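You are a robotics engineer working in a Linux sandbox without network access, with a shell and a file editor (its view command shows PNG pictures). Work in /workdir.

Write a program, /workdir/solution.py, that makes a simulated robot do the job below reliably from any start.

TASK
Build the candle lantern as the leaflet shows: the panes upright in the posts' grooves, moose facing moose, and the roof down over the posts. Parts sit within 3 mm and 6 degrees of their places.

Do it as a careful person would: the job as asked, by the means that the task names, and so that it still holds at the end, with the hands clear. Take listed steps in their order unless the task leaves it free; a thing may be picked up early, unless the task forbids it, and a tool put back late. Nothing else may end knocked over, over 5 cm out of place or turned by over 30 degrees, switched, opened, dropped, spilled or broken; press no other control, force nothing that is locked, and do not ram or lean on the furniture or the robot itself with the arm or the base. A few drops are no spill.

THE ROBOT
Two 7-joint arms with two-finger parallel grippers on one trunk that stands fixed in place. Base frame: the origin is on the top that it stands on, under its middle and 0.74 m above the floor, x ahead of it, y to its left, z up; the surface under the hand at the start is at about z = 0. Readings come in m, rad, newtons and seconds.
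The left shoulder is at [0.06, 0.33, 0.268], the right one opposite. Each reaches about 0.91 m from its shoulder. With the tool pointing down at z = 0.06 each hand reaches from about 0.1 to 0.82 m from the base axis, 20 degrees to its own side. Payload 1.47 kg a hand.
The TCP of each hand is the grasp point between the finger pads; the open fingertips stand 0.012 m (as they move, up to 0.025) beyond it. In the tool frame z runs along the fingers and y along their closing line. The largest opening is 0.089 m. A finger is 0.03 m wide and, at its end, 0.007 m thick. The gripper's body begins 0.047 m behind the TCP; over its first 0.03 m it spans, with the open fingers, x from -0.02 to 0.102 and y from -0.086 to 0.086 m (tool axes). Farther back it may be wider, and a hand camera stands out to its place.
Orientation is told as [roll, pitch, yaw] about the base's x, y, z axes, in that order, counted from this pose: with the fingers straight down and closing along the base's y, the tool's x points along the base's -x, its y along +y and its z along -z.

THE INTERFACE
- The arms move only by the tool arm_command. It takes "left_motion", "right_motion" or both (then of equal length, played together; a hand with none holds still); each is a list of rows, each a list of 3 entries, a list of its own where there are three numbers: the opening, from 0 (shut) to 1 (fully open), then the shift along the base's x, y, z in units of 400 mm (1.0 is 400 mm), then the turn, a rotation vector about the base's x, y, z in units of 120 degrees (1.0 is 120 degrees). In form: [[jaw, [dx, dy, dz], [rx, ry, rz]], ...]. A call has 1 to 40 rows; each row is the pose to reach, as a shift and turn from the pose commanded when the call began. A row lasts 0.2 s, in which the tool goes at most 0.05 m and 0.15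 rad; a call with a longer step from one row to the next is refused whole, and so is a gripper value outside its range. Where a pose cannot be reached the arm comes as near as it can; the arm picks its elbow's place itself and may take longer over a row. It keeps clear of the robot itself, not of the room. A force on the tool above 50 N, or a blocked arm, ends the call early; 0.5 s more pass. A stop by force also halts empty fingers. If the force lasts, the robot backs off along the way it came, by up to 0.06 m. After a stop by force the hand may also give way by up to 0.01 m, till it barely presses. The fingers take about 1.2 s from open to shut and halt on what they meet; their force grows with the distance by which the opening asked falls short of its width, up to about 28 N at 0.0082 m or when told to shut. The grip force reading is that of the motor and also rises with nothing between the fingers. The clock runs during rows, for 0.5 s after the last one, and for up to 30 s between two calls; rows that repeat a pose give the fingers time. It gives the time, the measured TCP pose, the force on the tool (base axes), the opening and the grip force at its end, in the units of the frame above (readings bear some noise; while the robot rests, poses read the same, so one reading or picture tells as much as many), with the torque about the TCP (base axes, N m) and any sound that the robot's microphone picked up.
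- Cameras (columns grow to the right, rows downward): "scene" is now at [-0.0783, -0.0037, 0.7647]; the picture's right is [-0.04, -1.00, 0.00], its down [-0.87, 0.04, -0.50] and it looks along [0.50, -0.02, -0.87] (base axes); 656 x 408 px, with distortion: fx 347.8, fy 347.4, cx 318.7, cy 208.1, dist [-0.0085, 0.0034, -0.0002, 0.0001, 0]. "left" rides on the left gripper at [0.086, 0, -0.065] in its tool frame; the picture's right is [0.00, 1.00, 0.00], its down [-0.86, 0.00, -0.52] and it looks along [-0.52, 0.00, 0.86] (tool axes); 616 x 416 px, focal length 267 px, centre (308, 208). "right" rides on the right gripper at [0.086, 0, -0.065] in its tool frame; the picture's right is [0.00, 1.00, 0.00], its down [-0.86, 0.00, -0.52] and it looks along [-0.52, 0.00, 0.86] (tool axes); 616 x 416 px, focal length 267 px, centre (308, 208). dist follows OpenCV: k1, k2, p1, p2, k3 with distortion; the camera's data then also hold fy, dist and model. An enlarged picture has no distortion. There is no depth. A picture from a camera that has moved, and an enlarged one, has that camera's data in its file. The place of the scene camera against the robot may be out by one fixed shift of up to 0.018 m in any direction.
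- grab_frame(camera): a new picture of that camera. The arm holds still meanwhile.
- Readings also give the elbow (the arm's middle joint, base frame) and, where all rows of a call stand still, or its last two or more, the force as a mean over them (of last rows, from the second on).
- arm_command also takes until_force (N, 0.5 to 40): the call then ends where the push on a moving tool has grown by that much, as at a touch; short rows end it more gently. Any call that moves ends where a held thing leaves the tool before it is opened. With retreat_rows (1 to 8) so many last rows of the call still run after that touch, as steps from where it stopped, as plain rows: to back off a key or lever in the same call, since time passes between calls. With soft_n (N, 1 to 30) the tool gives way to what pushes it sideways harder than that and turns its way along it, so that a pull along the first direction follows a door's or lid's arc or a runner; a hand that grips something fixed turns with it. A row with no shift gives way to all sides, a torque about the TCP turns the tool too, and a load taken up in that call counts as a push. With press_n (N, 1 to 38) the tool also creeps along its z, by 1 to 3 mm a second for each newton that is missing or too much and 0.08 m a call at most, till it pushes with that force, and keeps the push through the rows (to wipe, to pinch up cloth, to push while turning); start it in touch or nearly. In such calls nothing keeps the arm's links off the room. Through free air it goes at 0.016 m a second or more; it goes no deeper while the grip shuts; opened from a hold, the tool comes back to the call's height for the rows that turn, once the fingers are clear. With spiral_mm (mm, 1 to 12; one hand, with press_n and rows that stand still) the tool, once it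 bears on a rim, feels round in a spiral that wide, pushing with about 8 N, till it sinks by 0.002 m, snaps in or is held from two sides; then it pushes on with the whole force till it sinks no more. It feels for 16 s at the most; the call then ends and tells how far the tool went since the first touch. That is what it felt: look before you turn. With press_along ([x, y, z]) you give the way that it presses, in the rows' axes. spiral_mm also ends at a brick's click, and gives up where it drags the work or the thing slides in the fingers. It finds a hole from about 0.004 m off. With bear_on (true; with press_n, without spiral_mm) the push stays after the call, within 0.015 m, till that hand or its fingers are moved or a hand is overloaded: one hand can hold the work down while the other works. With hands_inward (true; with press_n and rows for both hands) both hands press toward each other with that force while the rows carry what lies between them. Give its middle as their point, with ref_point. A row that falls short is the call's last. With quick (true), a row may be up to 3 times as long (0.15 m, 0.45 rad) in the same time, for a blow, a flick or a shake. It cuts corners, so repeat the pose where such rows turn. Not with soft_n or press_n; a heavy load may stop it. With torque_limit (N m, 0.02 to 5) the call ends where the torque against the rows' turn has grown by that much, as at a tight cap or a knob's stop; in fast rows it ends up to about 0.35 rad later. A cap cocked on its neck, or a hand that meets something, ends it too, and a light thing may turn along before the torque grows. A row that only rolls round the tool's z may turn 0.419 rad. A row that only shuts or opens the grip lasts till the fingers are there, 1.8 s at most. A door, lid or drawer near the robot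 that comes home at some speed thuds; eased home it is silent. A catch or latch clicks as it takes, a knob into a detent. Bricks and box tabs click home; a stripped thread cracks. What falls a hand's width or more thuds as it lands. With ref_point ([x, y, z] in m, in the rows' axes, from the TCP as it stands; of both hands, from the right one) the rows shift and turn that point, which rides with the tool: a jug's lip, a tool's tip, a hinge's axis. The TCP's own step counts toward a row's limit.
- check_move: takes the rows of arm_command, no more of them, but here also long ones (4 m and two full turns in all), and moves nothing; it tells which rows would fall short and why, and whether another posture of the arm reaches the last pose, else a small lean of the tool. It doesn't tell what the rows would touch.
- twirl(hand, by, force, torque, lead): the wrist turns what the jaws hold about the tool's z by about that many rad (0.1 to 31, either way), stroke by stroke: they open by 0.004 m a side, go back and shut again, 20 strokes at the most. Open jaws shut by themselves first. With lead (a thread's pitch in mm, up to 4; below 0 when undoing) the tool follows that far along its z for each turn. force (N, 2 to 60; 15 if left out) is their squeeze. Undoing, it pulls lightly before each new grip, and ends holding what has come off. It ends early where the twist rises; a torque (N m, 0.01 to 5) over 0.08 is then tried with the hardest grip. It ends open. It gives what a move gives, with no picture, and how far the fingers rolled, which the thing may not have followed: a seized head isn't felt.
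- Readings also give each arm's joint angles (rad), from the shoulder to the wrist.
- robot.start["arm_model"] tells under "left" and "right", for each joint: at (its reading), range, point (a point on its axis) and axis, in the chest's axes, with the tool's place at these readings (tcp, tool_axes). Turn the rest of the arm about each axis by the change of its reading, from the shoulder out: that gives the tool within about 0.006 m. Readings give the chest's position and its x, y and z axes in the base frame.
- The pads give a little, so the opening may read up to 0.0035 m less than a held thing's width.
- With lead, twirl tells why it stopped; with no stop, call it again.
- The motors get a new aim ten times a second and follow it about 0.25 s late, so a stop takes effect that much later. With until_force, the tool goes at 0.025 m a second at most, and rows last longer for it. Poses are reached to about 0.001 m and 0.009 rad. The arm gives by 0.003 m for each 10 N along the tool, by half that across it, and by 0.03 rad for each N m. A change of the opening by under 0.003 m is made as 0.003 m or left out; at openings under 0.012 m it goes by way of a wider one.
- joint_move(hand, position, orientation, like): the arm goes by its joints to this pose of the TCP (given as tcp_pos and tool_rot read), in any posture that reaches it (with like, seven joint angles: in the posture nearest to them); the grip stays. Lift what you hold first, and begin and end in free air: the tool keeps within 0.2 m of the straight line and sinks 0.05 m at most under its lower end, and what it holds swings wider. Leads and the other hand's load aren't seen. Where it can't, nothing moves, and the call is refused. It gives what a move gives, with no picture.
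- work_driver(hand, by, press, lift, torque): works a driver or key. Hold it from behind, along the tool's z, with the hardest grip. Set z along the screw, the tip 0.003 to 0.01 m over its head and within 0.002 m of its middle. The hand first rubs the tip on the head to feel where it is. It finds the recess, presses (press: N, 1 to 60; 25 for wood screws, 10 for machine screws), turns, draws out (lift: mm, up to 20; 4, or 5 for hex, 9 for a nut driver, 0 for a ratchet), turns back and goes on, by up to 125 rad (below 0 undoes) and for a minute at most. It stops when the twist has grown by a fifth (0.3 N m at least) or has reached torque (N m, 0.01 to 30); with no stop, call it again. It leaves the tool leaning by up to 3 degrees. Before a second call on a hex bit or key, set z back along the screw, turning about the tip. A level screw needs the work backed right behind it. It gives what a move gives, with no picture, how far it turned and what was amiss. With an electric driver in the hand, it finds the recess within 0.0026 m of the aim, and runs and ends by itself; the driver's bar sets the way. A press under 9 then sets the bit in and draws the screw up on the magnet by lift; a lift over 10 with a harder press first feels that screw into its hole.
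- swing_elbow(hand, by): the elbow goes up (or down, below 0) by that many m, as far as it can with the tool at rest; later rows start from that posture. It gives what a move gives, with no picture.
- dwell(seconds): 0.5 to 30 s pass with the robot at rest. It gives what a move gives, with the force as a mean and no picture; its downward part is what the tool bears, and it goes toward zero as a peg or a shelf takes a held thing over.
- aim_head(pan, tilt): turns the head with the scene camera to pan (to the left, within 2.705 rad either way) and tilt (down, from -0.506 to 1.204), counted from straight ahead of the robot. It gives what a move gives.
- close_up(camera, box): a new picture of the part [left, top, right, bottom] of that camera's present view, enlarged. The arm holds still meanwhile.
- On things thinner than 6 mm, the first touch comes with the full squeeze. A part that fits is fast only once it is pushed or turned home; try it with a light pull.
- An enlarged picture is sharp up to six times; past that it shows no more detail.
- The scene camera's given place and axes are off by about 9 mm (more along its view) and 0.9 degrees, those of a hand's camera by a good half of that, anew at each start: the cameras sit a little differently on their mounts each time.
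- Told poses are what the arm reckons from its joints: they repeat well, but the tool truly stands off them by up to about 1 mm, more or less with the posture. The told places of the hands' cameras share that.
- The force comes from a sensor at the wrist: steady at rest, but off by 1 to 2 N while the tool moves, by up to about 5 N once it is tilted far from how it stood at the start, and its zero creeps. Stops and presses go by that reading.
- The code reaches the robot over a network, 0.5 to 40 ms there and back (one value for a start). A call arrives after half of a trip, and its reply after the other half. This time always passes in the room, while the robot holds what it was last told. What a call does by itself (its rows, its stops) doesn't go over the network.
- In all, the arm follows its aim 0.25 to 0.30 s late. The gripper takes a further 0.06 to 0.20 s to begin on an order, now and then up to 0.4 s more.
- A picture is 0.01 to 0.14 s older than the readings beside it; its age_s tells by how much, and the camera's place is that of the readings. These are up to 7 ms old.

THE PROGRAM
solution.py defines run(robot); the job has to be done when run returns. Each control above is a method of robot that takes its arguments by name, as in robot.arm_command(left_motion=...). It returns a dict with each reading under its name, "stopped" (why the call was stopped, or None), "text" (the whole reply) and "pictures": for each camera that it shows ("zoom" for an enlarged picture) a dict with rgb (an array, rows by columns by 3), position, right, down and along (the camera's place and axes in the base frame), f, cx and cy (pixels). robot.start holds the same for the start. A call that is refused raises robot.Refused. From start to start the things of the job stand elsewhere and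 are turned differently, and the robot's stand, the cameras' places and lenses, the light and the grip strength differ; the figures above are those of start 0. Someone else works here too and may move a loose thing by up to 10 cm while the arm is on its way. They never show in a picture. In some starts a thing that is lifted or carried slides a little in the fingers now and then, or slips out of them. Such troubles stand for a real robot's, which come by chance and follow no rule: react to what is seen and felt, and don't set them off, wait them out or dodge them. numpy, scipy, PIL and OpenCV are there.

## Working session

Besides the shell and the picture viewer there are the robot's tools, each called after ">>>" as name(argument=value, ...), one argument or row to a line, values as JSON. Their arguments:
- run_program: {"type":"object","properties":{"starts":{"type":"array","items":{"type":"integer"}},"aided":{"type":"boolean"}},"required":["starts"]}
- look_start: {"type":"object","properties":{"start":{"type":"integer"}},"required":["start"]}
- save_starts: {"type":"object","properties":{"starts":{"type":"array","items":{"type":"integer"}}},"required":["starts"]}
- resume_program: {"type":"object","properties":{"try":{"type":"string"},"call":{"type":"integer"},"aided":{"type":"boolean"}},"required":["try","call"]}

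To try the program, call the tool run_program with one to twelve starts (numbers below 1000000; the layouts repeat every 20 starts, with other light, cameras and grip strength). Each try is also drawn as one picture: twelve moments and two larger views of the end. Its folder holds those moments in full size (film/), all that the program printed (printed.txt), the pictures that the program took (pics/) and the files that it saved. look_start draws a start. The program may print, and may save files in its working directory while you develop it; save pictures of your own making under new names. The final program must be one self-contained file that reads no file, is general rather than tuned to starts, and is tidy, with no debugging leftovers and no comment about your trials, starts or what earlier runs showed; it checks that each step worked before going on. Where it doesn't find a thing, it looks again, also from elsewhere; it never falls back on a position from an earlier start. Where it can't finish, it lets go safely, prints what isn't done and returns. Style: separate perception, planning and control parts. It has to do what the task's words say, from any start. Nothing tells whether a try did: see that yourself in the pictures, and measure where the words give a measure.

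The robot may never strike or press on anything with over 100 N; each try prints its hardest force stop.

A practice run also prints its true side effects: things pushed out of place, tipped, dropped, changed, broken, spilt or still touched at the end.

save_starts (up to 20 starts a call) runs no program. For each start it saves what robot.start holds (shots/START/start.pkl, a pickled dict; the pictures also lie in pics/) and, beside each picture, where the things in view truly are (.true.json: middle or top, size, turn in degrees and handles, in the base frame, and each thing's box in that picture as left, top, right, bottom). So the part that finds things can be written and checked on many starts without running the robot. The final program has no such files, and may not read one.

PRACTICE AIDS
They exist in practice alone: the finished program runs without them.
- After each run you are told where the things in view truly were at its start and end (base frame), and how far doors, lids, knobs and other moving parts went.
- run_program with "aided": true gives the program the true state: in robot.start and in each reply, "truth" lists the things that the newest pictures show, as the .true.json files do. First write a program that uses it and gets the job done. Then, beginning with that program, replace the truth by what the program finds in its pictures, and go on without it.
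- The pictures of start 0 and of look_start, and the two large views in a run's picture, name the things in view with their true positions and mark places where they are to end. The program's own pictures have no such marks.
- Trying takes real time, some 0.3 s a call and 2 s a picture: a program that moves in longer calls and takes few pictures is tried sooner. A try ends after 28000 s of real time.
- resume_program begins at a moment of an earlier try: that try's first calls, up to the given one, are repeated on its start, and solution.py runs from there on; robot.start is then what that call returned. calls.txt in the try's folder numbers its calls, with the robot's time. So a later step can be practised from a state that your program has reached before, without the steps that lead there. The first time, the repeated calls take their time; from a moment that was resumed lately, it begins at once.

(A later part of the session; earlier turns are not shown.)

```bash
cd /workdir; cat dev/p3a_hunt.py dev/p3b_bench.py
```

```text
WT,WE,WZ,NC,CL,TR=[eval(__import__("os").environ.get(k,d)) for k,d in (("WT","0.3"),("WE","2"),("WZ","0.7"),("NC","20000"),("CL","80"),("TR","24"))]


class Hunt:
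    """Finds a fallen part in any pose: the pose in which its skin covers most of its tones and its
    sketch lies best on edges, in all the views together.  What known things account for counts
    neither for nor against a pose."""

    def __init__(self, views, shape, things):
        self.views, self.shape, self.random = views, shape, np.random.default_rng(0)
        tones, middles, areas = zip(*shape.skin)
        kinds = list(dict.fromkeys(tones))
        self.layers = np.array([kinds.index(kind) for kind in tones])
        self.patches = np.array(middles) - shape.middle
        self.areas = np.array(areas) / (np.linalg.norm(areas, axis=1).sum() / 4)
        runs = [np.linspace(a, b, round(np.linalg.norm(b - a) / 0.014) + 1) for a, b in shape.sketch]
        self.strokes = np.concatenate([path(run) for run in runs]) - shape.middle
        self.length = np.linalg.norm(self.strokes[:, 1] - self.strokes[:, 0], axis=1).sum()
        self.ranges = [view.camera.eye[2] / -view.camera.pose[2, 2] for view in views]
        self.tone_maps, self.unexplained = [], []
        for view, far in zip(views, self.ranges):
            scale = view.camera.f / far
            hidden = view.covered_by([thing for thing in things if thing.shape.middle[2] > RACK_TOP], 0.002 * scale)
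            self.tone_maps.append(np.array([self.evidence(view, kind, things, hidden, scale) for kind in kinds]))
            for thing in things:
                lines = view.camera.pixels(apply(thing.pose, thing.shape.edges)).astype(np.int32)
                cv2.polylines(hidden, lines, False, 1, int(0.003 * scale) + 1)
            self.unexplained.append(1 - hidden)

    @staticmethod
    def evidence(view, tones, things, hidden, scale):
        """From 1 where a pixel shows the first of these tones to -1 where it shows none of them."""
        layers = []
        for tone, most in zip(tones, (1.0, 0.5)):
            alike = [thing for thing in things if thing.shape.middle[2] > RACK_TOP and (
                tone in ("ink", "walnut") or not thing.shape.skin or tone in thing.shape.skin[0][0])]
            layers.append(np.clip(2 * view.colours[tone] - 1, hidden - 1, most * (1 - view.covered_by(alike, 0.002 * scale))))
        return cv2.GaussianBlur(np.max(layers, axis=0), (0, 0), 0.0025 * scale)

    @lru_cache(maxsize=3)
    def edge_maps(self, reach):
        out = []
        for view, far, unexplained in zip(self.views, self.ranges, self.unexplained):
            pixels = max(1, round(reach * view.camera.f / far))
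            disc = cv2.getStructuringElement(cv2.MORPH_ELLIPSE, (2 * pixels + 1,) * 2)
            spread = [cv2.GaussianBlur(cv2.dilate(m * unexplained, disc), (0, 0), 0.5 + pixels / 2) for m in view.edge_maps]
            out.append((np.array(spread) - 0.3) * unexplained)
        return out

    @staticmethod
    def lookup(maps, layers, view, pixels):
        at = np.clip(pixels + 0.5, 0, view.camera.size - 1).astype(int)
        return maps[layers, at[..., 1], at[..., 0]] * view.camera.shows(pixels)

    def scores(self, turns, middles, reach):
        turns = turns.as_matrix().transpose(0, 2, 1)
        patches, areas = self.patches @ turns + middles[:, None], self.areas @ turns
        starts, ends = (self.strokes[:, k] @ turns + middles[:, None] for k in (0, 1))
        total = 0
        for view, far, tones, edges in zip(self.views, self.ranges, self.tone_maps, self.edge_maps(reach)):
            rays = view.camera.eye - patches
            shown = np.maximum((areas * rays).sum(axis=-1), 0) / np.linalg.norm(rays, axis=-1) ** 3 * far ** 2
            total += WT * (shown * self.lookup(tones, self.layers, view, view.camera.pixels(patches))).sum(axis=1)
            first, last = view.camera.pixels(starts), view.camera.pixels(ends)
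            runs = (last - first) @ (1, 1j)
            facing = np.rint((np.angle(runs) + QUARTER) / np.pi * DIRECTIONS).astype(int) % DIRECTIONS
            shown = np.abs(runs) * far / view.camera.f / self.length
            total += WE * (shown * self.lookup(edges, facing, view, (first + last) / 2)).sum(axis=1)
        return total / len(self.views) - WZ * middles[:, 2]

    def grounded(self, turns, middles):
        """The middles, lifted where the part would sink into the bench."""
        depth = -(turns.as_matrix()[:, 2] @ self.strokes[:, 0].T).min(axis=1)
        return np.c_[middles[:, :2], np.maximum(middles[:, 2], depth)]

    def seeds(self, count):
        """Points over the bench that show the part's tone."""
        points = self.random.uniform(np.r_[BENCH_LOW - 0.05, 0], np.r_[BENCH_HIGH + 0.1, 0.07], (300000, 3))
        weights = sum(np.maximum(self.lookup(maps, 0, view, view.camera.pixels(points)), 0)
                      for view, maps in zip(self.views, self.tone_maps)) ** 3 + 1e-9
        return self.random.choice(points, count, p=weights / weights.sum())

    def best(self, count=NC, climbers=CL, tries=TR):
        """The score and the pose of the best of many that climb from random poses, most of them lying."""
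        yaws, flips = self.random.uniform(0, 2 * np.pi, count), self.random.integers(0, 2, count)
        tilts = self.random.normal(0, 1, (count, 2)) * self.random.choice([0.05, 0.25, 1.0], (count, 1))
        turns = Rotation.from_euler("ZXZ", np.c_[yaws, tilts[:, 0] + QUARTER, tilts[:, 1] + np.pi * flips])
        middles = self.grounded(turns, self.seeds(count) + self.random.normal(0, 0.012, (count, 3)))
        scores = np.concatenate([self.scores(turns[k:k + 2000], middles[k:k + 2000], 0.004) for k in range(0, count, 2000)])
        for step in np.geomspace(0.012, 0.0005, 36):
            kept = np.argsort(-scores)[:climbers if step > 0.003 else climbers // 4]
            parents = np.repeat(kept, tries)
            changes = self.random.normal(0, step, (len(parents), 6)) * (self.random.random((len(parents), 6)) < 0.5)
            changes[::tries] = 0
            flips = np.zeros((len(parents), 3))
            flips[1::tries, 0], flips[2::tries, 1], flips[3::tries, 1] = np.pi, QUARTER, -QUARTER
            turns = turns[parents] * Rotation.from_rotvec(flips) * Rotation.from_rotvec(changes[:, 3:] / (0.05, 0.05, 0.02))
            middles = self.grounded(turns, middles[parents] + turns.apply(changes[:, :3]))
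            scores = self.scores(turns, middles, 0.004 if step > 0.005 else 0.002 if step > 0.0015 else 0.001)
            winners = np.arange(len(kept)) * tries + scores.reshape(-1, tries).argmax(axis=1)
            turns, middles, scores = turns[winners], middles[winners], scores[winners]
        k = scores.argmax()
        return float(scores[k]), pose(middles[k], turns[k].as_rotvec()) @ pose(-self.shape.middle)


GOOD_FIT = 0.55


class Bench:
    """What is known of the things on the bench, and how pictures renew it."""

    def __init__(self):
        self.fixtures = [Thing(MAST, np.eye(4)), Thing(NEIGHBOUR, np.eye(4))]
        self.base = self.leaflet = None
        self.racks, self.parts, self.lost, self.prints = [], [], [], {}

    def things(self, but=()):
        known = self.fixtures + [self.base, self.leaflet] + self.racks + self.parts
        return [thing for thing in known if thing is not None and thing not in [*but, *self.lost]]

    def lose(self, part):
        """Notes that a part is no longer where it was."""
        part.put(part.pose)
        self.lost.append(part)

    def standing_in(self, holder):
        return [part for part in self.parts if part.holder is holder and part not in self.lost]

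    def blockers(self, view, thing, but=()):
        """The bodies that may hide parts of the thing."""
        near = [other for other in self.things(but=[thing, *but, *self.fixtures])
                if distance(other.pose, thing.pose) < 0.35]
        return view.fingers + [solid for other in near for solid in other.solids()]

    def whole(self, thing):
        """The shape of a thing with all that stands in it."""
        members = [(part.shape, part.place) for part in self.standing_in(thing)]
        if not members:
            return thing.shape
        return joined(thing.shape.name, [(thing.shape, np.eye(4))] + members, thing.shape.period)

    def pick_out(self, view, shape, low, high, yaws=None):
        """The best place of the shape that is on the bench, not in the leaflet's pictures."""
        fits = []
        for score, place in spot(view, shape, low, high, yaws):
            printed = self.leaflet and self.leaflet.solids()[0].gap(place[:3, 3] + 0.01 * UP) < 0
            if score > 0.4 and not printed:
                fit = EdgeFit(view, shape, place, on_bench(0.008, 0.12 if shape.period else 0),
                              view.fingers).best()
                fits.append((score + fit.support / 2, fit))
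        return max(fits, key=lambda pair: pair[0])[1] if fits else None

    def discover(self, view):
        """Finds everything in a picture of the whole bench.  Returns the names of what it lacks."""
        post_rack, pane_rack = Thing(POST_RACK, np.eye(4)), Thing(PANE_RACK, np.eye(4))
        candle, roof = Thing(CANDLE, np.eye(4)), Thing(ROOF, np.eye(4))
        panes = [Thing(SLOTTED_PANE, slot, pane_rack) for slot in PANE_SLOTS]
        self.base, self.leaflet, self.racks = Thing(BASE, np.eye(4)), None, [post_rack, pane_rack]
        self.parts = [candle, roof] + [Thing(PLAIN_POST, hole, post_rack) for hole in POST_HOLES] + panes
        fit = self.pick_out(view, LEAFLET, (0.35, -0.3), (0.7, 0.3), np.arange(-0.5, 0.51, 0.025))
        self.leaflet = Thing(LEAFLET, fit.pose) if fit else None
        lacking = []
        for thing in (self.base, post_rack, pane_rack, candle, roof):
            fit = self.pick_out(view, self.whole(thing), BENCH_LOW, BENCH_HIGH)
            if fit is None or fit.support < 0.45:
                lacking.append(thing.shape.name)
            else:
                thing.place = fit.pose
        self.prints = {pane: mooseness(view, pane.pose) for pane in panes}
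        self.name_panes()
        return lacking

    def name_panes(self):
        """The two reddest panes are the moose."""
        for pane, shape in zip(sorted(self.prints, key=self.prints.get), (PINE, PINE, MOOSE, MOOSE)):
            pane.shape = shape

    def follow(self, view, thing, reach=0.13, least=GOOD_FIT):
        """Finds an upright thing again that may have been moved.  Returns whether it did."""
        middle = thing.pose[:2, 3]
        yaws = yaw_of(thing.pose) + np.arange(-0.8, 0.81, 0.08) if thing.shape.period else None
        fit = self.pick_out(view, self.whole(thing), middle - reach, middle + reach, yaws)
        if fit is None or fit.support < least:
            return False
        thing.place = fit.pose
        return True

    @staticmethod
    def shift_of(thing, before):
        """How far the thing's farthest point is from where it was."""
        return np.linalg.norm(thing.points() - apply(before, thing.shape.skeleton), axis=1).max()

    def measure(self, view, thing, spread, frame=None, least=GOOD_FIT):
        """Renews the thing's pose from a close view.  Returns whether the thing was there."""
        fit = EdgeFit(view, thing.shape, thing.pose, spread, self.blockers(view, thing), frame).best()
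        if fit.support < least:
            return False
        thing.put(fit.pose, thing.holder)
        return True

    def measure_lantern(self, view, slack):
        """Renews the base's pose from the edges of the base and of the posts in it."""
        posts = [part for part in self.standing_in(self.base) if part.shape is POST]
        shape = joined("lantern", [(BASE, np.eye(4))] + [(POST, post.place) for post in posts])
        blockers = self.blockers(view, self.base, but=posts)
        fit = EdgeFit(view, shape, self.base.pose, on_bench(slack, 0.05), blockers).best()
        if fit.support >= GOOD_FIT:
            self.base.place = fit.pose
        return fit.support >= GOOD_FIT

    def measure_standing(self, view, thing):
        """Measures a part that stands on the bench or in its block.  Returns whether it was there."""
        if thing.holder is None:
            return self.measure(view, thing, on_bench(0.012, 0.08 if thing.shape.period else 0))
        blockers = self.blockers(view, thing)
        if thing.shape in PANES:
            guess = straightened(thing.pose)
            fit = EdgeFit(view, SLOTTED_PANE, guess, (0.006, 0.006, 0, 0.045, 0, 0.02), blockers,
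                          guess @ pose((0, 0, 0.009))).best()
            if fit.support < GOOD_FIT:
                return False
            thing.put(fit.pose, thing.holder)
            self.prints[thing] += 4 * mooseness(view, thing.pose)
            self.name_panes()
            return True
        fit = EdgeFit(view, PLAIN_POST, thing.pose, on_bench(0.007, 0.05), blockers).best()
        turned, clearness = groove_turn(view, fit.pose, blockers)
        if fit.support < GOOD_FIT or clearness < 0.2:
            return False
        thing.shape = POST
        thing.put(turned, thing.holder)
        return True
```

```bash
cd /workdir; cat dev/p4_plan.py dev/p5_control.py
```

```text
# ======================================================================================
# Planning: which hand takes which part how, and which way it goes
# ======================================================================================

SHOULDERS = {"left": np.array([0.06, 0.33]), "right": np.array([0.06, -0.33])}
PARKED = {"left": upright(0.24, 0.54, 0.40, 2.2), "right": upright(0.24, -0.54, 0.40, -2.2)}
HOVER = 0.195      # with the TCP this high, the fingers pass over everything that stands
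SLIDE_ROOM = 0.04  # a part can slide this far down in the fingers before it falls
LEANS = (0.0, 0.35, -0.35)    # of the hand about its closing line, for places close to a shoulder


@dataclass
class Handling:
    """How a kind of part is taken."""
    height: float      # of the TCP above the part's foot
    width: float       # between the pads
    opening: float     # on the way down and after letting go
    turns: tuple       # the yaws that the hand may have against the part


ROUND = tuple(np.arange(24) * np.pi / 12)
SQUARE = tuple(np.arange(4) * QUARTER)
HANDLING = {
    CANDLE: Handling(0.052, 0.036, 0.058, ROUND),
    POST: Handling(0.112, 0.020, 0.040, SQUARE),
    MOOSE: Handling(0.100, 0.003, 0.024, SQUARE[::2]),
    ROOF: Handling(0.066, 0.037, 0.060, SQUARE),
}
HANDLING[PLAIN_POST], HANDLING[PINE] = HANDLING[POST], HANDLING[MOOSE]


def bearing(side, point):
    dx, dy = point[:2] - SHOULDERS[side]
    return np.arctan2(dy, dx)


def wrist_angle(side, hand):
    """The wrist's roll for a hand that points down; its stops are at 0 and at a full turn."""
    return (yaw_of(hand) - bearing(side, hand[:3, 3])) % (2 * np.pi)


def strain(side, hand):
    """How awkward a pose is for an arm: below 1 it is easy, at infinity out of reach."""
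    tcp_wrist_camera = apply(hand, [(0, 0, 0), (0, 0, 0.2), (-0.09, 0, 0.07)])[:, :2]
    own = (np.linalg.norm(tcp_wrist_camera[:2] - SHOULDERS[side], axis=1) + (0.06, 0)).min()
    other = (np.linalg.norm(tcp_wrist_camera - SHOULDERS[side] * (1, -1), axis=1) + (0.06, 0, -0.04)).min()
    roll = abs(wrist_angle(side, hand) - np.pi)
    if not 0.125 < own < 0.78 or other < 0.125 or roll > np.pi - 0.3:
        return np.inf
    return (0.05 * roll + 2 * ramp(roll, np.pi - 0.8, np.pi - 0.3) + 4 * ramp(own, 0.23, 0.14)
            + 2 * ramp(own, 0.5, 0.78) + 5 * ramp(other, 0.24, 0.13) + 4 * lean_of(hand))


def clearance(hand, opening, things, load=()):
    """The least room between the things and the hand with the points of its load."""
    corners = apply(hand, np.vstack(hand_bodies(opening) + list(load)))
    room = 0.1
    for thing in things:
        if distance(hand, thing.pose) > thing.shape.radius + 0.3:
            continue
        points = apply(inverse(hand) @ thing.pose, thing.shape.skeleton)
        room = min([room] + [solid.gap(points).min() for solid in hand_solids(opening)]
                   + [solid.gap(corners).min() for solid in thing.solids()])
    return room


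def cost_of(side, hand, opening, things):
    cost = strain(side, hand)
    if np.isfinite(cost):
        room = clearance(hand, opening, things)
        cost += np.inf if room < 0.003 else 6 * ramp(room, 0.025, 0.003) ** 2
    return cost


def straight(start, goal, step, turn_step=0.12):
    """Poses at even steps along the straight way, without the start."""
    turn = np.linalg.norm(turn_between(start, goal))
    count = max(1, int(np.ceil(distance(start, goal) / step)), int(np.ceil(turn / turn_step)))
    return [blend(start, goal, (k + 1) / count) for k in range(count)]


def crossing(side, start, roll, goal, step=0.035, turn_step=0.125):
    """Poses on the way to the goal that go round the shoulders and the mast, and roll the wrist
    from its present angle within its range."""
    leans = [upright(0, 0, 0, -yaw_of(T)) @ T for T in (start, goal)]
    fine = []
    for share in np.linspace(0, 1, 61):
        point = start[:3, 3] + share * (goal[:3, 3] - start[:3, 3])
        for centre, keep in ((SHOULDERS["left"], 0.24), (SHOULDERS["right"], 0.24), (np.zeros(2), 0.22)):
            ends = [min(keep, np.linalg.norm(T[:2, 3] - centre)) for T in (start, goal)]
            keep = np.interp(share, (0, 0.3, 0.7, 1), (ends[0], keep, keep, ends[1]))
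            keep = min(keep, max(ends) + distance(start, goal) / 4)
            away = point[:2] - centre
            point[:2] = centre + unit(away) * max(keep, np.linalg.norm(away))
        yaw = bearing(side, point) + roll + share * (wrist_angle(side, goal) - roll)
        T = upright(0, 0, 0, yaw) @ blend(*leans, share)
        T[:3, 3] = point
        fine.append(T)
    lengths = np.cumsum([0] + [max(distance(a, b) / step, np.linalg.norm(turn_between(a, b)) / turn_step, 1e-9)
                               for a, b in zip(fine, fine[1:])])
    marks = np.interp(np.linspace(0, lengths[-1], int(lengths[-1]) + 2)[1:], lengths, np.arange(61))
    return [blend(fine[min(int(m), 59)], fine[min(int(m), 59) + 1], m - min(int(m), 59)) for m in marks]


def safe_height(way, least, opening, things, load):
    """The lowest height at which the hand and its load clear the things all along the way."""
    height = least
    for hand in way[::2] + way[-1:]:
        while height < 0.42 and clearance(at_height(hand, height), opening, things, load) < 0.022:
            height += 0.01
    return height


def hand_on(shape, turn, lean):
    """The hand's pose on a part, in the part's frame."""
    return upright(0, 0, HANDLING[shape].height, turn) @ pose(turn=(0, lean, 0))


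def in_fingers(shape, T):
    """The pose, in the hand's frame, that a part at T takes as the pads square it up."""
    across = T[1, :3] * (1, 1, 0)
    if shape not in (CANDLE, ROOF):
        across *= np.abs(across) == np.abs(across).max()
    T = pose(turn=np.cross(T[:3, :3] @ unit(across), (0, 1, 0))) @ T
    T = shifted(T, (0, -T[1, 3], 0))
    return max(like_poses(shape, T), key=lambda like: like[0, 0]) if shape in PANES else T


def like_poses(shape, T):
    """The poses in which the shape is the same as in this one."""
    turns = np.arange(0, 2 * np.pi - 1e-6, shape.period) if shape.period else ROUND
    return [T @ upright(0, 0, 0, turn) for turn in turns]


@dataclass
class Plan:
    cost: float
    side: str
    part: Thing
    pick: np.ndarray     # the hand's pose when it takes the part
    seat: np.ndarray     # the part's final pose on the base
    put: np.ndarray      # the hand's pose when it lets go

    def repeats(self, side, hand):
        return side == self.side and any(distance(hand, T) < 0.015 and np.linalg.norm(turn_between(hand, T)) < 0.3
                                         for T in (self.pick, self.put))


def puts_for(bench, side, part, hold, seats, costs):
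    """Yields the cost, the part's pose on the base and the hand's pose for each way into these seats.
    `hold` is the hand's pose on the part; `costs` keeps the costs that are known already."""
    for seat in seats:
        for like in like_poses(part.shape, seat):
            put = bench.base.pose @ like @ hold
            key = tuple(put.round(2).flat)
            if key not in costs:
                costs[key] = cost_of(side, put, HANDLING[part.shape].opening, bench.things(but=[part]))
            yield costs[key], like, put


def plans_for(bench, parts, seats, sides):
    """The ways to bring one of these parts to one of these seats, the easiest first."""
    plans = []
    for side, part in itertools.product(sides, parts):
        handling, costs = HANDLING[part.shape], {}
        holds = [hand_on(part.shape, turn, lean) for turn in handling.turns for lean in LEANS]
        for hold in [inverse(part.place)] if part.held else holds:
            pick = (part.pose if part.held else straightened(part.pose)) @ hold
            first = 0 if part.held else cost_of(side, pick, handling.opening, bench.things(but=[part]))
            if np.isfinite(first):
                for second, seat, put in puts_for(bench, side, part, hold, seats, costs):
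                    roll = abs(wrist_angle(side, pick) - wrist_angle(side, put))
                    cost = first + second + 0.05 * roll + 0.5 * sides.index(side)
                    plans.append(Plan(cost, side, part, pick, seat, put))
    return sorted((plan for plan in plans if np.isfinite(plan.cost)), key=lambda plan: plan.cost)


def free_spots(bench, part, near):
    """Places on the bench with room all round, the nearest first."""
    taken = np.vstack([thing.points() for thing in bench.things(but=[part])])[:, :2]
    spots = np.array(list(itertools.product(np.arange(0.14, 0.52, 0.02), np.arange(-0.38, 0.39, 0.02))))
    room = np.linalg.norm(spots[:, None] - taken, axis=2).min(axis=1)
    costs = np.linalg.norm(spots - near[:2], axis=1) + 10 * np.maximum(0.14 - room, 0)
    return [spots[k] for k in np.argsort(costs) if room[k] > 0.095]


def easiest(side, choices):
    """The hand poses of these (extra cost, pose) pairs that seem in reach, the easiest first."""
    costs = [extra + strain(side, hand) + 5 * ramp(np.linalg.norm(apply(hand, (-0.04, 0, 0))[:2]), 0.22, 0.12)
             for extra, hand in choices]
    return [choices[k][1] for k in np.argsort(costs) if np.isfinite(costs[k])]


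def vantages(side, thing, yaw):
    """Hand poses from which to measure a thing, the handiest first.  A pane is seen from outside."""
    lowest = max(HOVER, thing.points()[:, 2].max() + 0.06)
    choices = []
    for turn, back, up in itertools.product(np.arange(-6, 6) * np.pi / 6, (0.03, 0.08), (0, 0.06)):
        hand = upright(*thing.pose[:2, 3], lowest + up, yaw + turn) @ pose((-back, 0, 0))
        extra = 0.4 * abs(turn) + 2 * back + up
        if thing.shape in PANES and thing.holder:
            outward = thing.pose[:3, 1] * np.sign(thing.pose[:3, 1] @ (thing.pose - thing.holder.pose)[:3, 3])
            hand = shifted(hand, 0.06 * outward * (1, 1, 0))
            aside = (hand @ CAMERA_MOUNT - thing.pose)[:3, 3] @ outward
            extra += 1.5 * ramp(aside, 0.11, 0.04) + 9 * (abs(aside) < 0.04)
        choices.append((extra, hand))
    return easiest(side, choices)


def calibration_poses(side, base):
    """For each of five stances round the base, near and far and off the middle, some hand poses."""
    stances = ((0.36, 0.03, 0.08), (HOVER, 0.0, -0.06), (0.36, 0.03, -0.08), (HOVER, 0.0, 0.06), (HOVER, 0.02, 0))
    for roll, (height, back, aside) in zip(np.linspace(1.0, 2 * np.pi - 1.0, 5), stances):
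        choices = []
        for turn, more, flip in itertools.product(np.arange(-3, 4) * 0.25, (0, 0.04, -0.04), (1, 0, -1)):
            hand = upright(*base[:2, 3], height, bearing(side, base[:3, 3]) + roll + turn)
            choices.append((abs(turn) + 8 * abs(more) + 0.3 * (1 - flip),
                            hand @ pose((-back - more, flip * aside, 0))))
        yield easiest(side, choices)


def pane_entry(mouth):
    """The poses that lead a pane into two grooves, one corner first.

    The grooves are barely wider apart than the pane, but a post gives way a little at its top.  So
    the tilted pane's low corner enters with room to spare, leans on its groove, and thereby makes
    room for the other one.  `mouth` is the pane's pose with its foot level with the posts' tops.
    """
    def tilted(inset, height, tilt):
        corner = pose((inset + GROOVE_FLOOR - POST_SPACING, 0, height), (0, -tilt, 0))
        return mouth @ corner @ pose((PANE_HALF, 0, 0))

    return [tilted(0.003, 0.003, 0.11), tilted(0.003, -0.005, 0.11), tilted(-0.0006, -0.005, 0.11),
            tilted(-0.0010, -0.005, 0.0), tilted(0.0005, -0.012, 0.0)]


# ======================================================================================
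# Control: the arms and the cameras
# ======================================================================================

SHIFT_UNIT, TURN_UNIT, MOST_ROWS = 0.4, np.radians(120), 40


class Setback(Exception):
    """A step did not work; the job takes stock and tries again."""


class FallsShort(Setback):
    """An arm did not get as far as it was told."""


class Arm:
    """One arm with its gripper and its camera."""

    def __init__(self, robot, side, bench):
        self.robot, self.side, self.bench = robot, side, bench
        self.hand = Thing(HAND, np.eye(4))
        self.load = self.origin = None
        self.note(robot.start)
        self.aim, self.opening = self.hand.pose, min(self.width, FULL_OPENING)
        self.lens = Camera.of_picture(robot.start["pictures"][side])
        self.mount = CAMERA_MOUNT

    def note(self, reply):
        turn = Rotation.from_euler("xyz", reply[f"{self.side}_tool_rot"]).as_rotvec()
        self.hand.place = pose(reply[f"{self.side}_tcp_pos"], turn)
        self.width = reply[f"{self.side}_grip_width"]
        self.force = reply[f"{self.side}_force"][2]
        self.joints = reply[f"{self.side}_joint angles"]

    @property
    def roll(self):
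        """The wrist's angle, which the elbow may carry a little beyond the usual range."""
        by_joint = np.pi + (self.joints[6] if self.side == "left" else -self.joints[6])
        return by_joint + wrap(wrist_angle(self.side, self.aim) - by_joint)

    def rows(self, poses):
        rows, last = [], np.zeros(3)
        for T in poses:
            turn = turn_between(self.aim, T)
            turn = min((turn + k * 2 * np.pi * unit(turn) for k in (-1, 0, 1)),
                       key=lambda other: np.linalg.norm(other - last))
            shift = T[:3, 3] - self.aim[:3, 3]
            rows.append([self.opening / FULL_OPENING, (shift / SHIFT_UNIT).tolist(), (turn / TURN_UNIT).tolist()])
            last = turn
        return rows

    def can_follow(self, poses):
        try:
            return "fall short" not in self.robot.check_move(**{f"{self.side}_motion": self.rows(poses)})["text"]
        except self.robot.Refused:
            return False

    def follow(self, poses, guard=None):
        """Goes through the poses.  Returns False if a touch of `guard` newtons ended that early."""
        options = {"until_force": guard} if guard else {}
        for first in range(0, len(poses), MOST_ROWS):
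            piece = poses[first:first + MOST_ROWS]
            reply = self.robot.arm_command(**{f"{self.side}_motion": self.rows(piece)}, **options)
            self.note(reply)
            astray = (reply["stopped"] or distance(piece[-1], self.hand.pose) > 2 * MM
                      or np.linalg.norm(turn_between(piece[-1], self.hand.pose)) > 0.012)
            self.aim = blend(piece[-1], self.hand.pose, 1.0 if astray else 0.2)
            self.check_load()
            if reply["stopped"]:
                if guard:
                    return False
                raise Setback(f"the {self.side} arm was stopped: {reply['stopped']}")
            if astray and "out of reach" in reply["text"]:
                raise FallsShort(f"the {self.side} arm falls short")
        return True

    def free_elbow(self):
        """Backs off and swings the elbow over the top, which takes a folded arm away from the trunk."""
        self.go(shifted(self.aim, (0, 0, 0.04)), step=0.008)
        for by in (0.2, -0.14):
            self.note(self.robot.swing_elbow(hand=self.side, by=by))

    def check_load(self):
        if self.load and self.width < HANDLING[self.load.shape].width / 2:
            lost, self.load = self.load, None
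            self.bench.lose(lost)
            raise Setback(f"the {lost.shape.name} slipped out of the fingers")

    def go(self, goal, step=0.035, turn_step=0.12, guard=None):
        return self.follow(straight(self.aim, goal, step, turn_step), guard)

    def settle(self, goal, within=0.7 * MM):
        """Goes to the goal and takes out what the arm's friction leaves of the way.  Returns False
        if it touched something."""
        if not self.go(goal, step=0.005, guard=4):
            return False
        for _ in range(2):
            miss = (goal - self.hand.pose)[:3, 3] * (1, 1, 0)
            if np.linalg.norm(miss) > within:
                self.follow([shifted(self.aim, miss)] * 2)
        return True

    def can_work_at(self, hands, margin):
        """Whether the arm gets to these poses, one after the other, with this much to spare."""
        way, roll = [self.aim], self.roll
        for hand in hands:
            above = at_height(hand, 0.28)
            way += crossing(self.side, way[-1], roll, above, 0.15, 0.7)
            way += [shifted(hand, shift) for shift in square(margin, 0)] + [above]
            roll = wrist_angle(self.side, above)
        return self.can_follow(way[1:])

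    def way_to(self, goal):
        """A way up, across above everything and down to the goal; None if the arm has none."""
        load = [apply(self.load.place, self.load.shape.skeleton[::3])] if self.load else []
        things = self.bench.things(but=[self.load] + self.bench.fixtures[:1])
        hangs = max((self.aim[2, 3] - apply(self.aim, points)[:, 2].min() for points in load), default=0)
        least = safe_height(crossing(self.side, self.aim, self.roll, goal), max(HOVER, POST_TOP + SLIDE_ROOM + hangs),
                            round(self.width, 3), things, load)
        for height in (least, least + 0.08):
            way = [self.aim]
            if self.aim[2, 3] < height - 2 * MM:
                way += straight(self.aim, at_height(self.aim, height), 0.035)
                way += way[-1:]
            way += crossing(self.side, way[-1], self.roll, at_height(goal, max(height, goal[2, 3])))
            if distance(way[-1], goal) > 0.1 * MM:
                way += way[-1:] + straight(way[-1], goal, 0.025)
            if self.can_follow(way[:0:-(len(way) // MOST_ROWS + 1)][::-1]):
                return way[1:]
        return None

    def visit(self, choices):
        """Goes to the first of these poses that the arm can reach.  Returns whether there was one."""
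        for goal in choices[:12]:
            way = self.way_to(goal)
            if way:
                return self.follow(way)
        return False

    def travel(self, goal):
        if not self.visit([goal]):
            raise Setback(f"the {self.side} arm finds no way")

    def park(self):
        if distance(self.aim, PARKED[self.side]) > 0.02:
            self.travel(PARKED[self.side])

    def set_opening(self, opening):
        self.opening = opening
        self.follow([self.aim] * 2)

    def look(self, points):
        """An enlarged picture of these points."""
        box = self.lens.at(self.hand.pose @ self.mount).box_round(points)
        picture = self.robot.close_up(camera=self.side, box=box)["pictures"]["zoom"]
        camera = Camera.of_picture(picture)
        hand = camera.pose @ inverse(CAMERA_MOUNT)
        hand[:3, 3] = self.hand.pose[:3, 3]
        self.hand.place = hand
        return View(picture["rgb"], camera.at(hand @ self.mount), hand, round(self.width, 3))

    def look_at(self, *things, margin=0.012):
        points = np.vstack([thing.points()[::2] for thing in things])
        return self.look(np.vstack([points + shift for shift in square(margin, 0)]))


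class Head:
    """The scene camera, which stays aimed at the bench."""

    def __init__(self, robot):
        self.robot = robot
        self.correction = np.eye(4)
        self.lens = None

    def aim(self, pan, tilt):
        self.robot.aim_head(pan=pan, tilt=tilt)
        self.lens = Camera.of_picture(self.robot.grab_frame(camera="scene")["pictures"]["scene"])

    def look(self, points):
        box = self.lens.at(self.lens.pose @ self.correction).box_round(points)
        picture = self.robot.close_up(camera="scene", box=box)["pictures"]["zoom"]
        camera = Camera.of_picture(picture)
        return View(picture["rgb"], camera.at(camera.pose @ self.correction))

    def look_at_bench(self):
        return self.look([(x, y, z) for x, z in ((-0.03, 0), (0.62, 0.14)) for y in (-0.46, 0.46)])
```

```bash
cd /workdir; cat dev/p6_job.py dev/p9_debug.py; cat dev/x_drop.py
```

```text
# ======================================================================================
# The job
# ======================================================================================

MOST_ATTEMPTS, MOST_SETBACKS_IN_A_ROW = 20, 3


class Job:
    def __init__(self, robot):
        self.robot, self.bench, self.head = robot, Bench(), Head(robot)
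        self.arms = {side: Arm(robot, side, self.bench) for side in SHOULDERS}
        self.busy = "left"
        self.failed = []     # (side, hand pose) of picks and puts that did not work

    def use(self, side):
        """The arm of this side, once the other one is out of its way."""
        for other, arm in self.arms.items():
            if other != side:
                arm.park()
        self.busy = side
        return self.arms[side]

    # ---- getting to know the bench ----

    def survey(self):
        for arm in self.arms.values():
            arm.park()
        for pan, tilt in ((0, 1.1), (0.15, 1.0), (-0.15, 1.2)):
            self.head.aim(pan, tilt)
            view = self.head.look_at_bench()
            lacking = self.bench.discover(view)
            if not lacking:
                return view
        raise Setback("not found: " + ", ".join(lacking))

    def calibrate(self, arm, slack):
        """Learns where the hand's camera sits from pictures of the base, and measures the base."""
        base, views, sightings = self.bench.base, [], []
        for choices in calibration_poses(arm.side, base.pose):
            if not arm.visit(choices):
                continue
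            view = arm.look_at(base, margin=0.02 if sightings else slack + 0.02)
            if not sightings and not self.bench.follow(view, base, slack + 0.015, least=0.3):
                continue
            fit = base_in_camera(view, base.pose, 0.014, 0.014, self.bench.blockers(view, base))
            if fit.support > GOOD_FIT:
                views.append(view)
                sightings.append((view.hand, fit.pose))
                arm.mount, base.place, _ = calibrate_mount(sightings, CAMERA_MOUNT)
        if len(views) < 3:
            raise Setback("the base is not where it was seen")
        sightings = []
        for view in views:
            view.camera = view.camera.at(view.hand @ arm.mount)
            fit = base_in_camera(view, base.pose, 0.002, 0.003, self.bench.blockers(view, base))
            sightings.append((view.hand, fit.pose))
        arm.mount, base.place, errors = calibrate_mount(sightings, CAMERA_MOUNT)
        if errors.max() > 2 * MM:
            raise Setback("the pictures of the base disagree")

    def prepare(self):
        overview = self.survey()
        base = self.bench.base
        close = self.head.look(apply(base.pose, square(BASE_HALF + 0.02, 0.01)))
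        seen = base_in_camera(close, base.pose, 0.008, 0.04, self.bench.blockers(close, base))
        self.calibrate(self.use("right"), 0.04)
        if seen.support > GOOD_FIT:
            camera = base.pose @ inverse(seen.pose)
            self.head.correction = inverse(self.head.lens.pose) @ camera
            measured = base.place
            if self.bench.discover(View(overview.rgb, overview.camera.at(camera))):
                raise Setback("the bench looks different")
            self.bench.base.place = measured
        self.calibrate(self.use("left"), 0.01)

    def take_stock(self):
        """Looks the bench over for things that were moved."""
        for arm in self.arms.values():
            arm.park()
        view, bench = self.head.look_at_bench(), self.bench
        for thing in [bench.base] + [rack for rack in bench.racks if bench.standing_in(rack)] + bench.standing_in(None):
            before = thing.place
            if bench.follow(view, thing) and bench.shift_of(thing, before) < 0.012:
                thing.place = before

    # ---- taking a part ----

    def choose(self, parts, seats, sides=None):
        """The easiest plan that the robot confirms it can reach, with room to spare if there is one."""
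        plans = plans_for(self.bench, parts, seats, sides or sorted(SHOULDERS, key=lambda side: side != self.busy))
        plans.sort(key=lambda plan: plan.cost + 4 * sum(plan.repeats(*failure) for failure in self.failed))
        for margin in (0.012, 0.003):
            out_of_reach, tried = set(), 0
            for plan in plans:
                hands = [plan.put] if plan.part.held else [plan.pick, plan.put]
                ends = {(plan.side, *hand.round(2).flat): hand for hand in hands}
                if out_of_reach & ends.keys():
                    continue
                arm = self.use(plan.side)
                if arm.can_work_at(hands, margin):
                    return plan
                out_of_reach |= {key for key, hand in ends.items() if not arm.can_work_at([hand], margin)}
                tried += 1
                if tried > 30:
                    break
        raise Setback(f"no way to reach the {parts[0].shape.name}")

    def inspect(self, arm, thing, yaw, measure):
        """Looks at a thing from close by, if need be from a second side, till `measure` accepts the
        picture.  Returns whether it did."""
        choices = vantages(arm.side, thing, yaw)
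        for _ in range(2):
            if not arm.visit(choices):
                break
            if measure(arm.look_at(thing, thing.holder or thing, margin=0.02)):
                return True
            choices = [hand for hand in choices if abs(wrap(yaw_of(hand) - yaw_of(arm.aim))) > 0.9]
        return False

    def pick(self, arm, part, hand):
        handling = HANDLING[part.shape]
        arm.opening = handling.opening
        arm.travel(shifted(hand, (0, 0, 0.055)))
        arrived = arm.go(hand, step=0.005, guard=6)
        spread = (0, 0.003, 0, 0, 0, 0.03) if part.shape in PANES else on_bench(0.003, 0.03)
        if not (arrived and self.bench.measure(arm.look_at(part), part, spread)):
            raise Setback(f"the {part.shape.name} is not between the fingers")
        arm.set_opening(0.0)
        if abs(arm.width - handling.width) > min(0.004, handling.width / 2):
            arm.set_opening(handling.opening)
            raise Setback(f"the fingers missed the {part.shape.name}")
        arm.load, arm.origin = part, Thing(part.shape, part.place, part.holder)
        part.place, part.holder = in_fingers(part.shape, inverse(arm.hand.pose) @ part.pose), arm.hand
        arm.go(shifted(arm.aim, (0, 0, 0.025)), step=0.006)

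    def fetch(self, shapes, seats):
        """Takes a part of these kinds in a way that suits one of these seats.  Returns the arm."""
        parts = [part for part in self.bench.things() if part.shape in shapes and part.holder is not self.bench.base and part in self.bench.parts]
        if not parts:
            raise Setback(f"the {shapes[0].name} is lost")
        plan = self.choose(parts, seats)
        arm, part = self.use(plan.side), plan.part
        arm.opening = HANDLING[part.shape].opening
        if not self.inspect(arm, part, yaw_of(plan.pick), lambda view: self.bench.measure_standing(view, part)):
            raise Setback(f"the {part.shape.name} is not where it was seen")
        if part.shape not in shapes:
            raise Setback("that pane shows the other picture")
        plan = self.choose([part], seats)
        arm = self.use(plan.side)
        self.failed.append((arm.side, plan.pick))
        self.pick(arm, part, plan.pick)
        self.failed.pop()
        return arm

    def stow(self, arm):
        """Puts the held part back where it stood, or else down on a free spot of the bench."""
        part, home = arm.load, straightened(arm.origin.pose)
        hold = inverse(part.place)
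        places = [(like, arm.origin.holder) for like in like_poses(part.shape, home)]
        places.sort(key=lambda place: strain(arm.side, place[0] @ hold))
        spots = [upright(*spot, 0, yaw_of(part.pose)) for spot in free_spots(self.bench, part, home[:2, 3])[::5]]
        for T, holder in places[:2] + [(spot, None) for spot in spots]:
            if np.isfinite(strain(arm.side, T @ hold)) and arm.visit([shifted(T @ hold, (0, 0, 0.045))]):
                arm.go(shifted(T @ hold, (0, 0, -0.004)), step=0.003, guard=5)
                if part.pose[2, 3] - T[2, 3] < 0.013:
                    return self.let_go(arm, T, holder)
        raise Setback(f"no place to put the {part.shape.name} down")

    # ---- fitting it ----

    def feel_pane(self, arm, seat, posts):
        """Touches a post's top twice with the pane's foot, to learn how far the pane has slid and
        swung.  Returns whether it hung level."""
        pane, touches, yaw = arm.load, [], yaw_of(self.bench.base.pose @ seat)
        tops = [apply(post.pose, (-0.002, -0.002, POST_LENGTH)) for post in posts]
        choices = [(top, [upright(*top, yaw) @ pose((along, 0, 0)) @ inverse(pane.place) for along in (-0.014, 0.014)])
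                   for top in tops]
        top, hands = min(choices, key=lambda choice: max(strain(arm.side, hand) for hand in choice[1]))
        for hand in hands:
            arm.go(at_height(hand, arm.aim[2, 3]), step=0.02)
            if arm.go(shifted(hand, (0, 0, -0.012)), step=0.001, guard=3):
                raise Setback("the pane does not meet the post")
            touches.append(apply(inverse(arm.hand.pose), top))
            arm.go(shifted(arm.aim, (0, 0, 0.018)), step=0.01)
        pane.place, level = felt_pane(pane.place, touches)
        return level

    def measure_load(self, arm):
        part = arm.load
        view = arm.look_at(Thing(PANE_END, part.place, arm.hand) if part.shape in PANES else part, margin=0.022)
        fit = held_part(view, part.shape, part.pose)
        if fit.support < GOOD_FIT:
            raise Setback(f"the {part.shape.name} is not as it was in the fingers")
        part.put(fit.pose, arm.hand)

    def measure_seat(self, arm, posts):
        """Measures the lantern, and returns the middle between the tops of these posts."""
        base = self.bench.base
        view = arm.look_at(base, *posts)
        if not self.bench.measure_lantern(view, 0.006):
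            raise Setback("the base is not where it was seen")
        tops = []
        for post in posts:
            fit = EdgeFit(view, POST, post.pose, (0, 0, 0, 0.02, 0.02, 0.03), self.bench.blockers(view, post),
                          post.pose @ pose((0, 0, TENON))).best()
            tops.append(apply(fit.pose if fit.support > GOOD_FIT else post.pose, (0, 0, POST_LENGTH)))
        return np.mean(tops, axis=0) if posts else None

    def posts_near(self, seat, reach):
        return [part for part in self.bench.standing_in(self.bench.base)
                if part.shape is POST and np.linalg.norm((part.place - seat)[:2, 3]) < reach]

    def insert(self, arm, seat):
        """Brings the held part down into its seat.  Returns whether it got there."""
        part, base = arm.load, self.bench.base
        is_pane = part.shape in PANES
        posts = self.posts_near(seat, 0.05) if is_pane else []
        mouth = {CANDLE: CUP_TOP, POST: BASE_TOP}.get(part.shape, POST_TOP)

        def holding(T):
            return T @ inverse(part.place)

        hover = holding(at_height(base.pose @ seat, mouth + SLIDE_ROOM))
        aside = [shifted(hover, step * unit(hover[:3, 0] * (1, 1, 0))) for step in (0.035, 0.02)]
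        if not arm.visit(aside * (part.shape is ROOF) + [hover]):
            raise Setback(f"no way to bring the {part.shape.name}")
        between_tops = self.measure_seat(arm, posts)
        if is_pane:
            if not any(self.feel_pane(arm, seat, posts) for _ in range(3)):
                raise Setback("the pane keeps moving in the fingers")
            arm.go(holding(at_height(base.pose @ seat, mouth + 0.03)), step=0.02)
        self.measure_load(arm)
        goal = base.pose @ seat
        entry = at_height(goal, mouth)
        if is_pane:
            entry[:2, 3] = between_tops[:2]
            way = pane_entry(entry)
        else:
            way = [shifted(entry, (0, 0, 0.004)), shifted(entry, (0, 0, -0.005))]
        if part.shape is ROOF:
            arm.go(holding(shifted(entry, (0, 0, 0.018))), step=0.02)
        unloaded = arm.force
        if arm.settle(holding(way[0])) and all(arm.go(holding(T), 0.0015, 0.015, guard=4 if is_pane else 6)
                                               and not (is_pane and arm.force - unloaded > 1.8) for T in way[1:]):
            above = shifted(holding(goal), (0, 0, 0.004))
            poses = straight(arm.aim, above, 0.005) if above[2, 3] < arm.aim[2, 3] else [arm.aim]
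            arm.follow(poses + straight(poses[-1], shifted(above, (0, 0, -0.007)), 0.001), guard=6)
        if part.pose[2, 3] - goal[2, 3] < (0.010 if is_pane else 0.003):
            return True
        arm.go(at_height(arm.aim, hover[2, 3]), step=0.008)
        return False

    def let_go(self, arm, T, holder):
        part, arm.load = arm.load, None
        part.put(T, holder)
        arm.set_opening(HANDLING[part.shape].opening)
        arm.go(shifted(arm.aim, (0, 0, 0.04)), step=0.012)

    def is_seated(self, view, part):
        seat = part.place
        self.bench.measure_lantern(view, 0.006)
        seen = self.bench.measure(view, part, (0.002, 0.002, 0, 0.02, 0.02, 0.04 if part.shape.period else 0))
        part.place = seat
        return seen

    def fit(self, arm, seats):
        """Sets the held part into one of these seats, and checks that it sits there."""
        part, base = arm.load, self.bench.base
        plan = self.choose([part], seats, [arm.side])
        seat = plan.seat
        for _ in range(3):
            try:
                if self.insert(arm, seat):
                    break
            except FallsShort:
                arm.free_elbow()
        else:
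            self.failed.append((arm.side, plan.put))
            raise Setback(f"the {part.shape.name} does not go in")
        self.let_go(arm, base.pose @ seat, base)
        if not self.inspect(arm, part, yaw_of(arm.aim), lambda view: self.is_seated(view, part)):
            self.bench.lose(part)
            raise Setback(f"the {part.shape.name} is not in its seat")

    # ---- the whole ----

    def next_step(self):
        """The kinds of part and the free seats of the leaflet's next step, or None at the end."""
        seated = self.bench.standing_in(self.bench.base)

        def free(seats):
            return [seat for seat in seats if all(distance(seat, part.place) > 0.01 for part in seated)]

        moose = [part for part in seated if part.shape is MOOSE]
        facing = [seat for seat in PANE_SEATS if all(not 0.01 < distance(seat, pane.place) < 0.08 for pane in moose)]
        steps = (((CANDLE,), [CANDLE_SEAT]), ((POST, PLAIN_POST), POST_SEATS), ((MOOSE,), facing),
                 ((PINE,), PANE_SEATS), ((ROOF,), [ROOF_SEAT]))
        return next(((shapes, free(seats)) for shapes, seats in steps if free(seats)), None)

    def holder(self):
        return next((arm for arm in self.arms.values() if arm.load), None)

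    def work(self):
        """Does the leaflet's steps.  After a setback it takes stock; a part that will not go in twice
        is put down and taken anew."""
        ready, setbacks = False, 0
        for _ in range(MOST_ATTEMPTS):
            try:
                if not ready:
                    self.prepare()
                    ready = True
                elif setbacks:
                    self.take_stock()
                    if self.holder() and setbacks % 2 == 0:
                        self.stow(self.holder())
                while self.next_step():
                    shapes, seats = self.next_step()
                    self.fit(self.holder() or self.fetch(shapes, seats), seats)
                    setbacks = 0
                return True
            except (Setback, self.robot.Refused) as setback:
                print("Setback:", setback)
                setbacks += 1
                if setbacks > MOST_SETBACKS_IN_A_ROW:
                    break
        return False

    def wind_up(self):
        """Puts down what a hand still holds and takes the arms away."""
        for arm in self.arms.values():
            try:
                if arm.load:
                    self.stow(arm)
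                arm.park()
            except (Setback, self.robot.Refused) as setback:
                print("Setback:", setback)

    def missing(self):
        """The names of the parts that are not in the lantern."""
        names = [shape.name for shape in (CANDLE, *[POST] * 4, *[MOOSE] * 2, *[PINE] * 2, ROOF)]
        for part in self.bench.standing_in(self.bench.base) if self.bench.base else []:
            names.remove(part.shape.name)
        return names


def run(robot):
    job = Job(robot)
    done = job.work()
    job.wind_up()
    print("The lantern is built." if done else "Not done: " + ", ".join(job.missing()))


# ---------------- DEBUG (dev only) ----------------
import re as _re, time as _time, pickle as _pickle, sys as _sys
np.set_printoptions(suppress=True, precision=2, linewidth=200)
_LOG = open('log.txt', 'w'); _N = [0]; _T0 = _time.time(); _TRUTH = {}; _CALLS = [0]
def _log(*a): print('%4.0f c%d' % (_time.time() - _T0, _CALLS[0]), *a, file=_LOG, flush=True)
def _p(T): return '%s y%.1f r%s' % ((T[:3, 3] * 1e3).round(1), np.degrees(yaw_of(T)), (np.array([-T[1, 2], T[0, 2]]) * 1e3).round(0))
_best = EdgeFit.best
def _best2(self):
    f = _best(self); v = self.view
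    if not hasattr(v, 'number'): v.number = _N[0]; _N[0] += 1; v.drawn = v.rgb.astype(np.uint8).copy(); v.lines = 0
    P, N = visible_edges(v.camera, self.shape, f.pose, self.blockers, 2000)
    if len(P):
        uv = v.camera.pixels(apply(f.pose, P)); found = v.nearest_edges(uv, N, 1.5)[1]
        for (a, b), ok in zip(np.rint(uv).astype(int), found): v.drawn[b, a] = (0, 255, 255) if ok else (0, 0, 255)
    v.lines += 1
    cv2.putText(v.drawn, '%d %s %.2f' % (v.number, self.shape.name, f.support), (4, 13 * v.lines), 0, .4, (255, 255, 255), 1)
    cv2.imwrite('v%03d.png' % v.number, v.drawn[..., ::-1])
    d = inverse(self.frame) @ f.pose @ inverse(self.inner)
    _log('   fit v%d %s s%.2f n%d' % (v.number, self.shape.name, f.support, len(P)), _p(f.pose), 'd', (d[:3, 3] * 1e3).round(1), (Rotation.from_matrix(d[:3, :3]).as_rotvec() * 1e3).round(0))
    _pickle.dump(dict(rgb=v.rgb.astype(np.uint8), cam=(v.camera.pose, v.camera.f, v.camera.centre, v.camera.size), hand=v.hand, opening=v.opening, name=self.shape.name, guess=self.frame @ self.inner, frame=self.frame, spread=self.spread, pose=f.pose,
        blockers=[(s.normals, s.offsets) for s in self.blockers]), open('v%03d_%d.pkl' % (v.number, v.lines), 'wb')) if v.lines < 4 else None
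    return f
EdgeFit.best = _best2
class _Spy:
    def __init__(s, r): s.r = r; s.start = r.start; s.Refused = r.Refused
    def __getattr__(s, n):
        def call(**k):
            try: r = getattr(s.r, n)(**k)
            except s.r.Refused as e:
                _log('REFUSED', n, e); raise
            _CALLS[0] += 1
            if n == 'close_up' and 'truth' in r:
                for arm in _JOB[0].arms.values():
                    if arm.load:
                        ts = [t for t in r['truth'] if np.linalg.norm(np.array(t['centre']) - arm.hand.pose[:3, 3]) < 0.085]
                        for t in ts: _log('   TRUE in hand', t['name'], apply(inverse(arm.hand.pose), t['centre']) * 1e3, 'tilt', t.get('tilt'), 'yaw', round(np.degrees(wrap(np.radians(t['yaw']) - yaw_of(arm.hand.pose)))))
            if n == 'arm_command':
                for h in ('left', 'right'):
                    if h + '_motion' in k:
                        _log(' ', h[0], len(k[h + '_motion']), 'g%s' % k['until_force'] if 'until_force' in k else '', 't%.1f' % r['t'], (np.array(r[h + '_tcp_pos']) * 1e3).round(1), r[h + '_tool_rot'], 'F', r[h + '_force'], 'w', r[h + '_grip_width'], ('STOP ' + str(r['stopped']) + ' || ' + ('' if 'as much as was asked' in r['stopped'] else r['text'][:600].replace('\n', ' '))) if r['stopped'] else '', 'SHORT' if 'short' in r['text'] else '')
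                for l in r['text'].split('\n'):
                    if 'sound' in l or 'heard' in l or 'short' in l: _log('    TEXT', l[:300])
            elif n == 'check_move':
                if 'fall short' in r['text']: _log('  check', _re.sub(r'row [0-9, ]+ ', '', r['text'][:400].replace('\n', ' '))[:200])
            elif n not in ('close_up', 'grab_frame'): _log(' ', n, r.get('stopped'))
            return r
        return call
def _trace(cls, name):
    f = getattr(cls, name)
    def g(*a, **k):
        _log(name.upper(), *[x.side if isinstance(x, Arm) else x.shape.name if isinstance(x, Thing) else '' for x in a[1:]])
        try: r = f(*a, **k)
        except Setback as e:
            if not hasattr(e, 'told'): e.told = 1; _log('SETBACK', e)
            raise
        if name == 'calibrate': d = inverse(CAMERA_MOUNT) @ a[1].mount; _log('mount', d[:3, 3] * 1e3, Rotation.from_matrix(d[:3, :3]).as_rotvec() * 1e3, _p(a[0].bench.base.pose))
        if name == 'choose': _log('plan %.2f' % r.cost, r.side, _p(r.pick), _p(r.put))
        if name in ('measure_load', 'feel_pane'): _log('grip', _p(a[1].load.place))
        if name == 'insert': _log('inserted', r, _p(inverse(a[0].bench.base.pose) @ a[1].load.pose) if a[1].load else '')
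        return r
    setattr(cls, name, g)
for _n, _f in list(vars(Job).items()):
    if callable(_f) and _n not in ('__init__', 'use', 'next_step', 'posts_near', 'run', 'measure_seat', 'is_seated', 'holder', 'missing', 'work'): _trace(Job, _n)
_cal = calibrate_mount
def calibrate_mount(*a):
    r = _cal(*a); _log('   errors', r[2] * 1e3); return r
_JOB = []; _init = Job.__init__
def _init2(s, r): _JOB.append(s); _init(s, r)
Job.__init__ = _init2
_SNAP = True
def _snapshot(robot):
    job = _JOB[0]
    if not job.next_step(): return
    v = job.head.look_at_bench()
    _pickle.dump(dict(rgb=v.rgb.astype(np.uint8), cam=(v.camera.pose, v.camera.f, v.camera.centre, v.camera.size), things=[(t.shape.name, t.pose) for t in job.bench.things()]), open('end.pkl', 'wb'))
_run = run
def run(robot):
    _run(_Spy(robot))
    if _SNAP: _snapshot(robot)
    print('real %.0fs, %d calls' % (_time.time() - _T0, _CALLS[0]))

def _vd(v): return dict(rgb=v.rgb.astype(np.uint8), cam=(v.camera.pose, v.camera.f, v.camera.centre, v.camera.size), hand=v.hand, opening=v.opening)
def run(robot):
    rng = np.random.default_rng(int(abs(robot.start['pictures']['scene']['position'][0]) * 1e7) + int(robot.start['pictures']['scene']['rgb'].sum()) % 9999)
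    job = Job(_Spy(robot)); job.prepare(); b = job.bench
    order = [((POST, PLAIN_POST), POST_SEATS)] * 4 + [((MOOSE,), PANE_SEATS)] * 2 + [((PINE,), PANE_SEATS)] * 2; fallen = []
    for n, (shapes, seats) in enumerate(order):
        try:
            arm = job.fetch(shapes, seats); part = arm.load
            a = rng.uniform(0, 7); arm.go(shifted(at_height(arm.aim, rng.uniform(.23, .27)), rng.uniform(.003, .007) * np.array([np.cos(a), np.sin(a), 0])))
            last = part.pose; arm.load = None; b.lose(part); arm.set_opening(0.06)
            arm.park()
            v = job.head.look_at_bench()
            truth = robot.grab_frame(camera='scene')['truth']
            known = [(t.shape.name, t.pose) for t in b.things()]
            cands = [t for t in truth if t['name'].split()[-1] == part.shape.name.split()[-1] and part.shape.name.split()[0] in t['name'] + ' ']
            def far(t): return min([9] + [np.linalg.norm(apply(k.pose, k.shape.middle) - t['centre']) for k in b.things() if k.shape.name == part.shape.name])
            t = max(cands, key=far) if cands else None
            views = [_vd(v)]
            if t:
                dummy = Thing(CANDLE, upright(*t['centre'][:2]))
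                choices = vantages(arm.side, dummy, yaw_of(last))
                for k in range(2):
                    if not arm.visit(choices): break
                    views.append(_vd(arm.look(np.vstack([square(.09, z, centre=t['centre'][:2]) for z in (0, .06)]))))
                    choices = [h for h in choices if abs(wrap(yaw_of(h) - yaw_of(arm.aim))) > 0.9]
            _pickle.dump(dict(views=views, known=known, name=part.shape.name, last=last, truth=t), open('drop%d.pkl' % n, 'wb'))
            if t:
                vs = [View(d['rgb'], Camera(*d['cam']), d['hand'], d['opening']) for d in views]
                s, T = Hunt(vs, part.shape, b.things(but=[b.base, b.fixtures[0]] + b.racks)).best()
                T = shifted(T, t['centre'] - apply(T, part.shape.middle)); b.fixtures.append(Thing(part.shape, T))
        except (Setback, robot.Refused) as e:
            print('setback', e)
```

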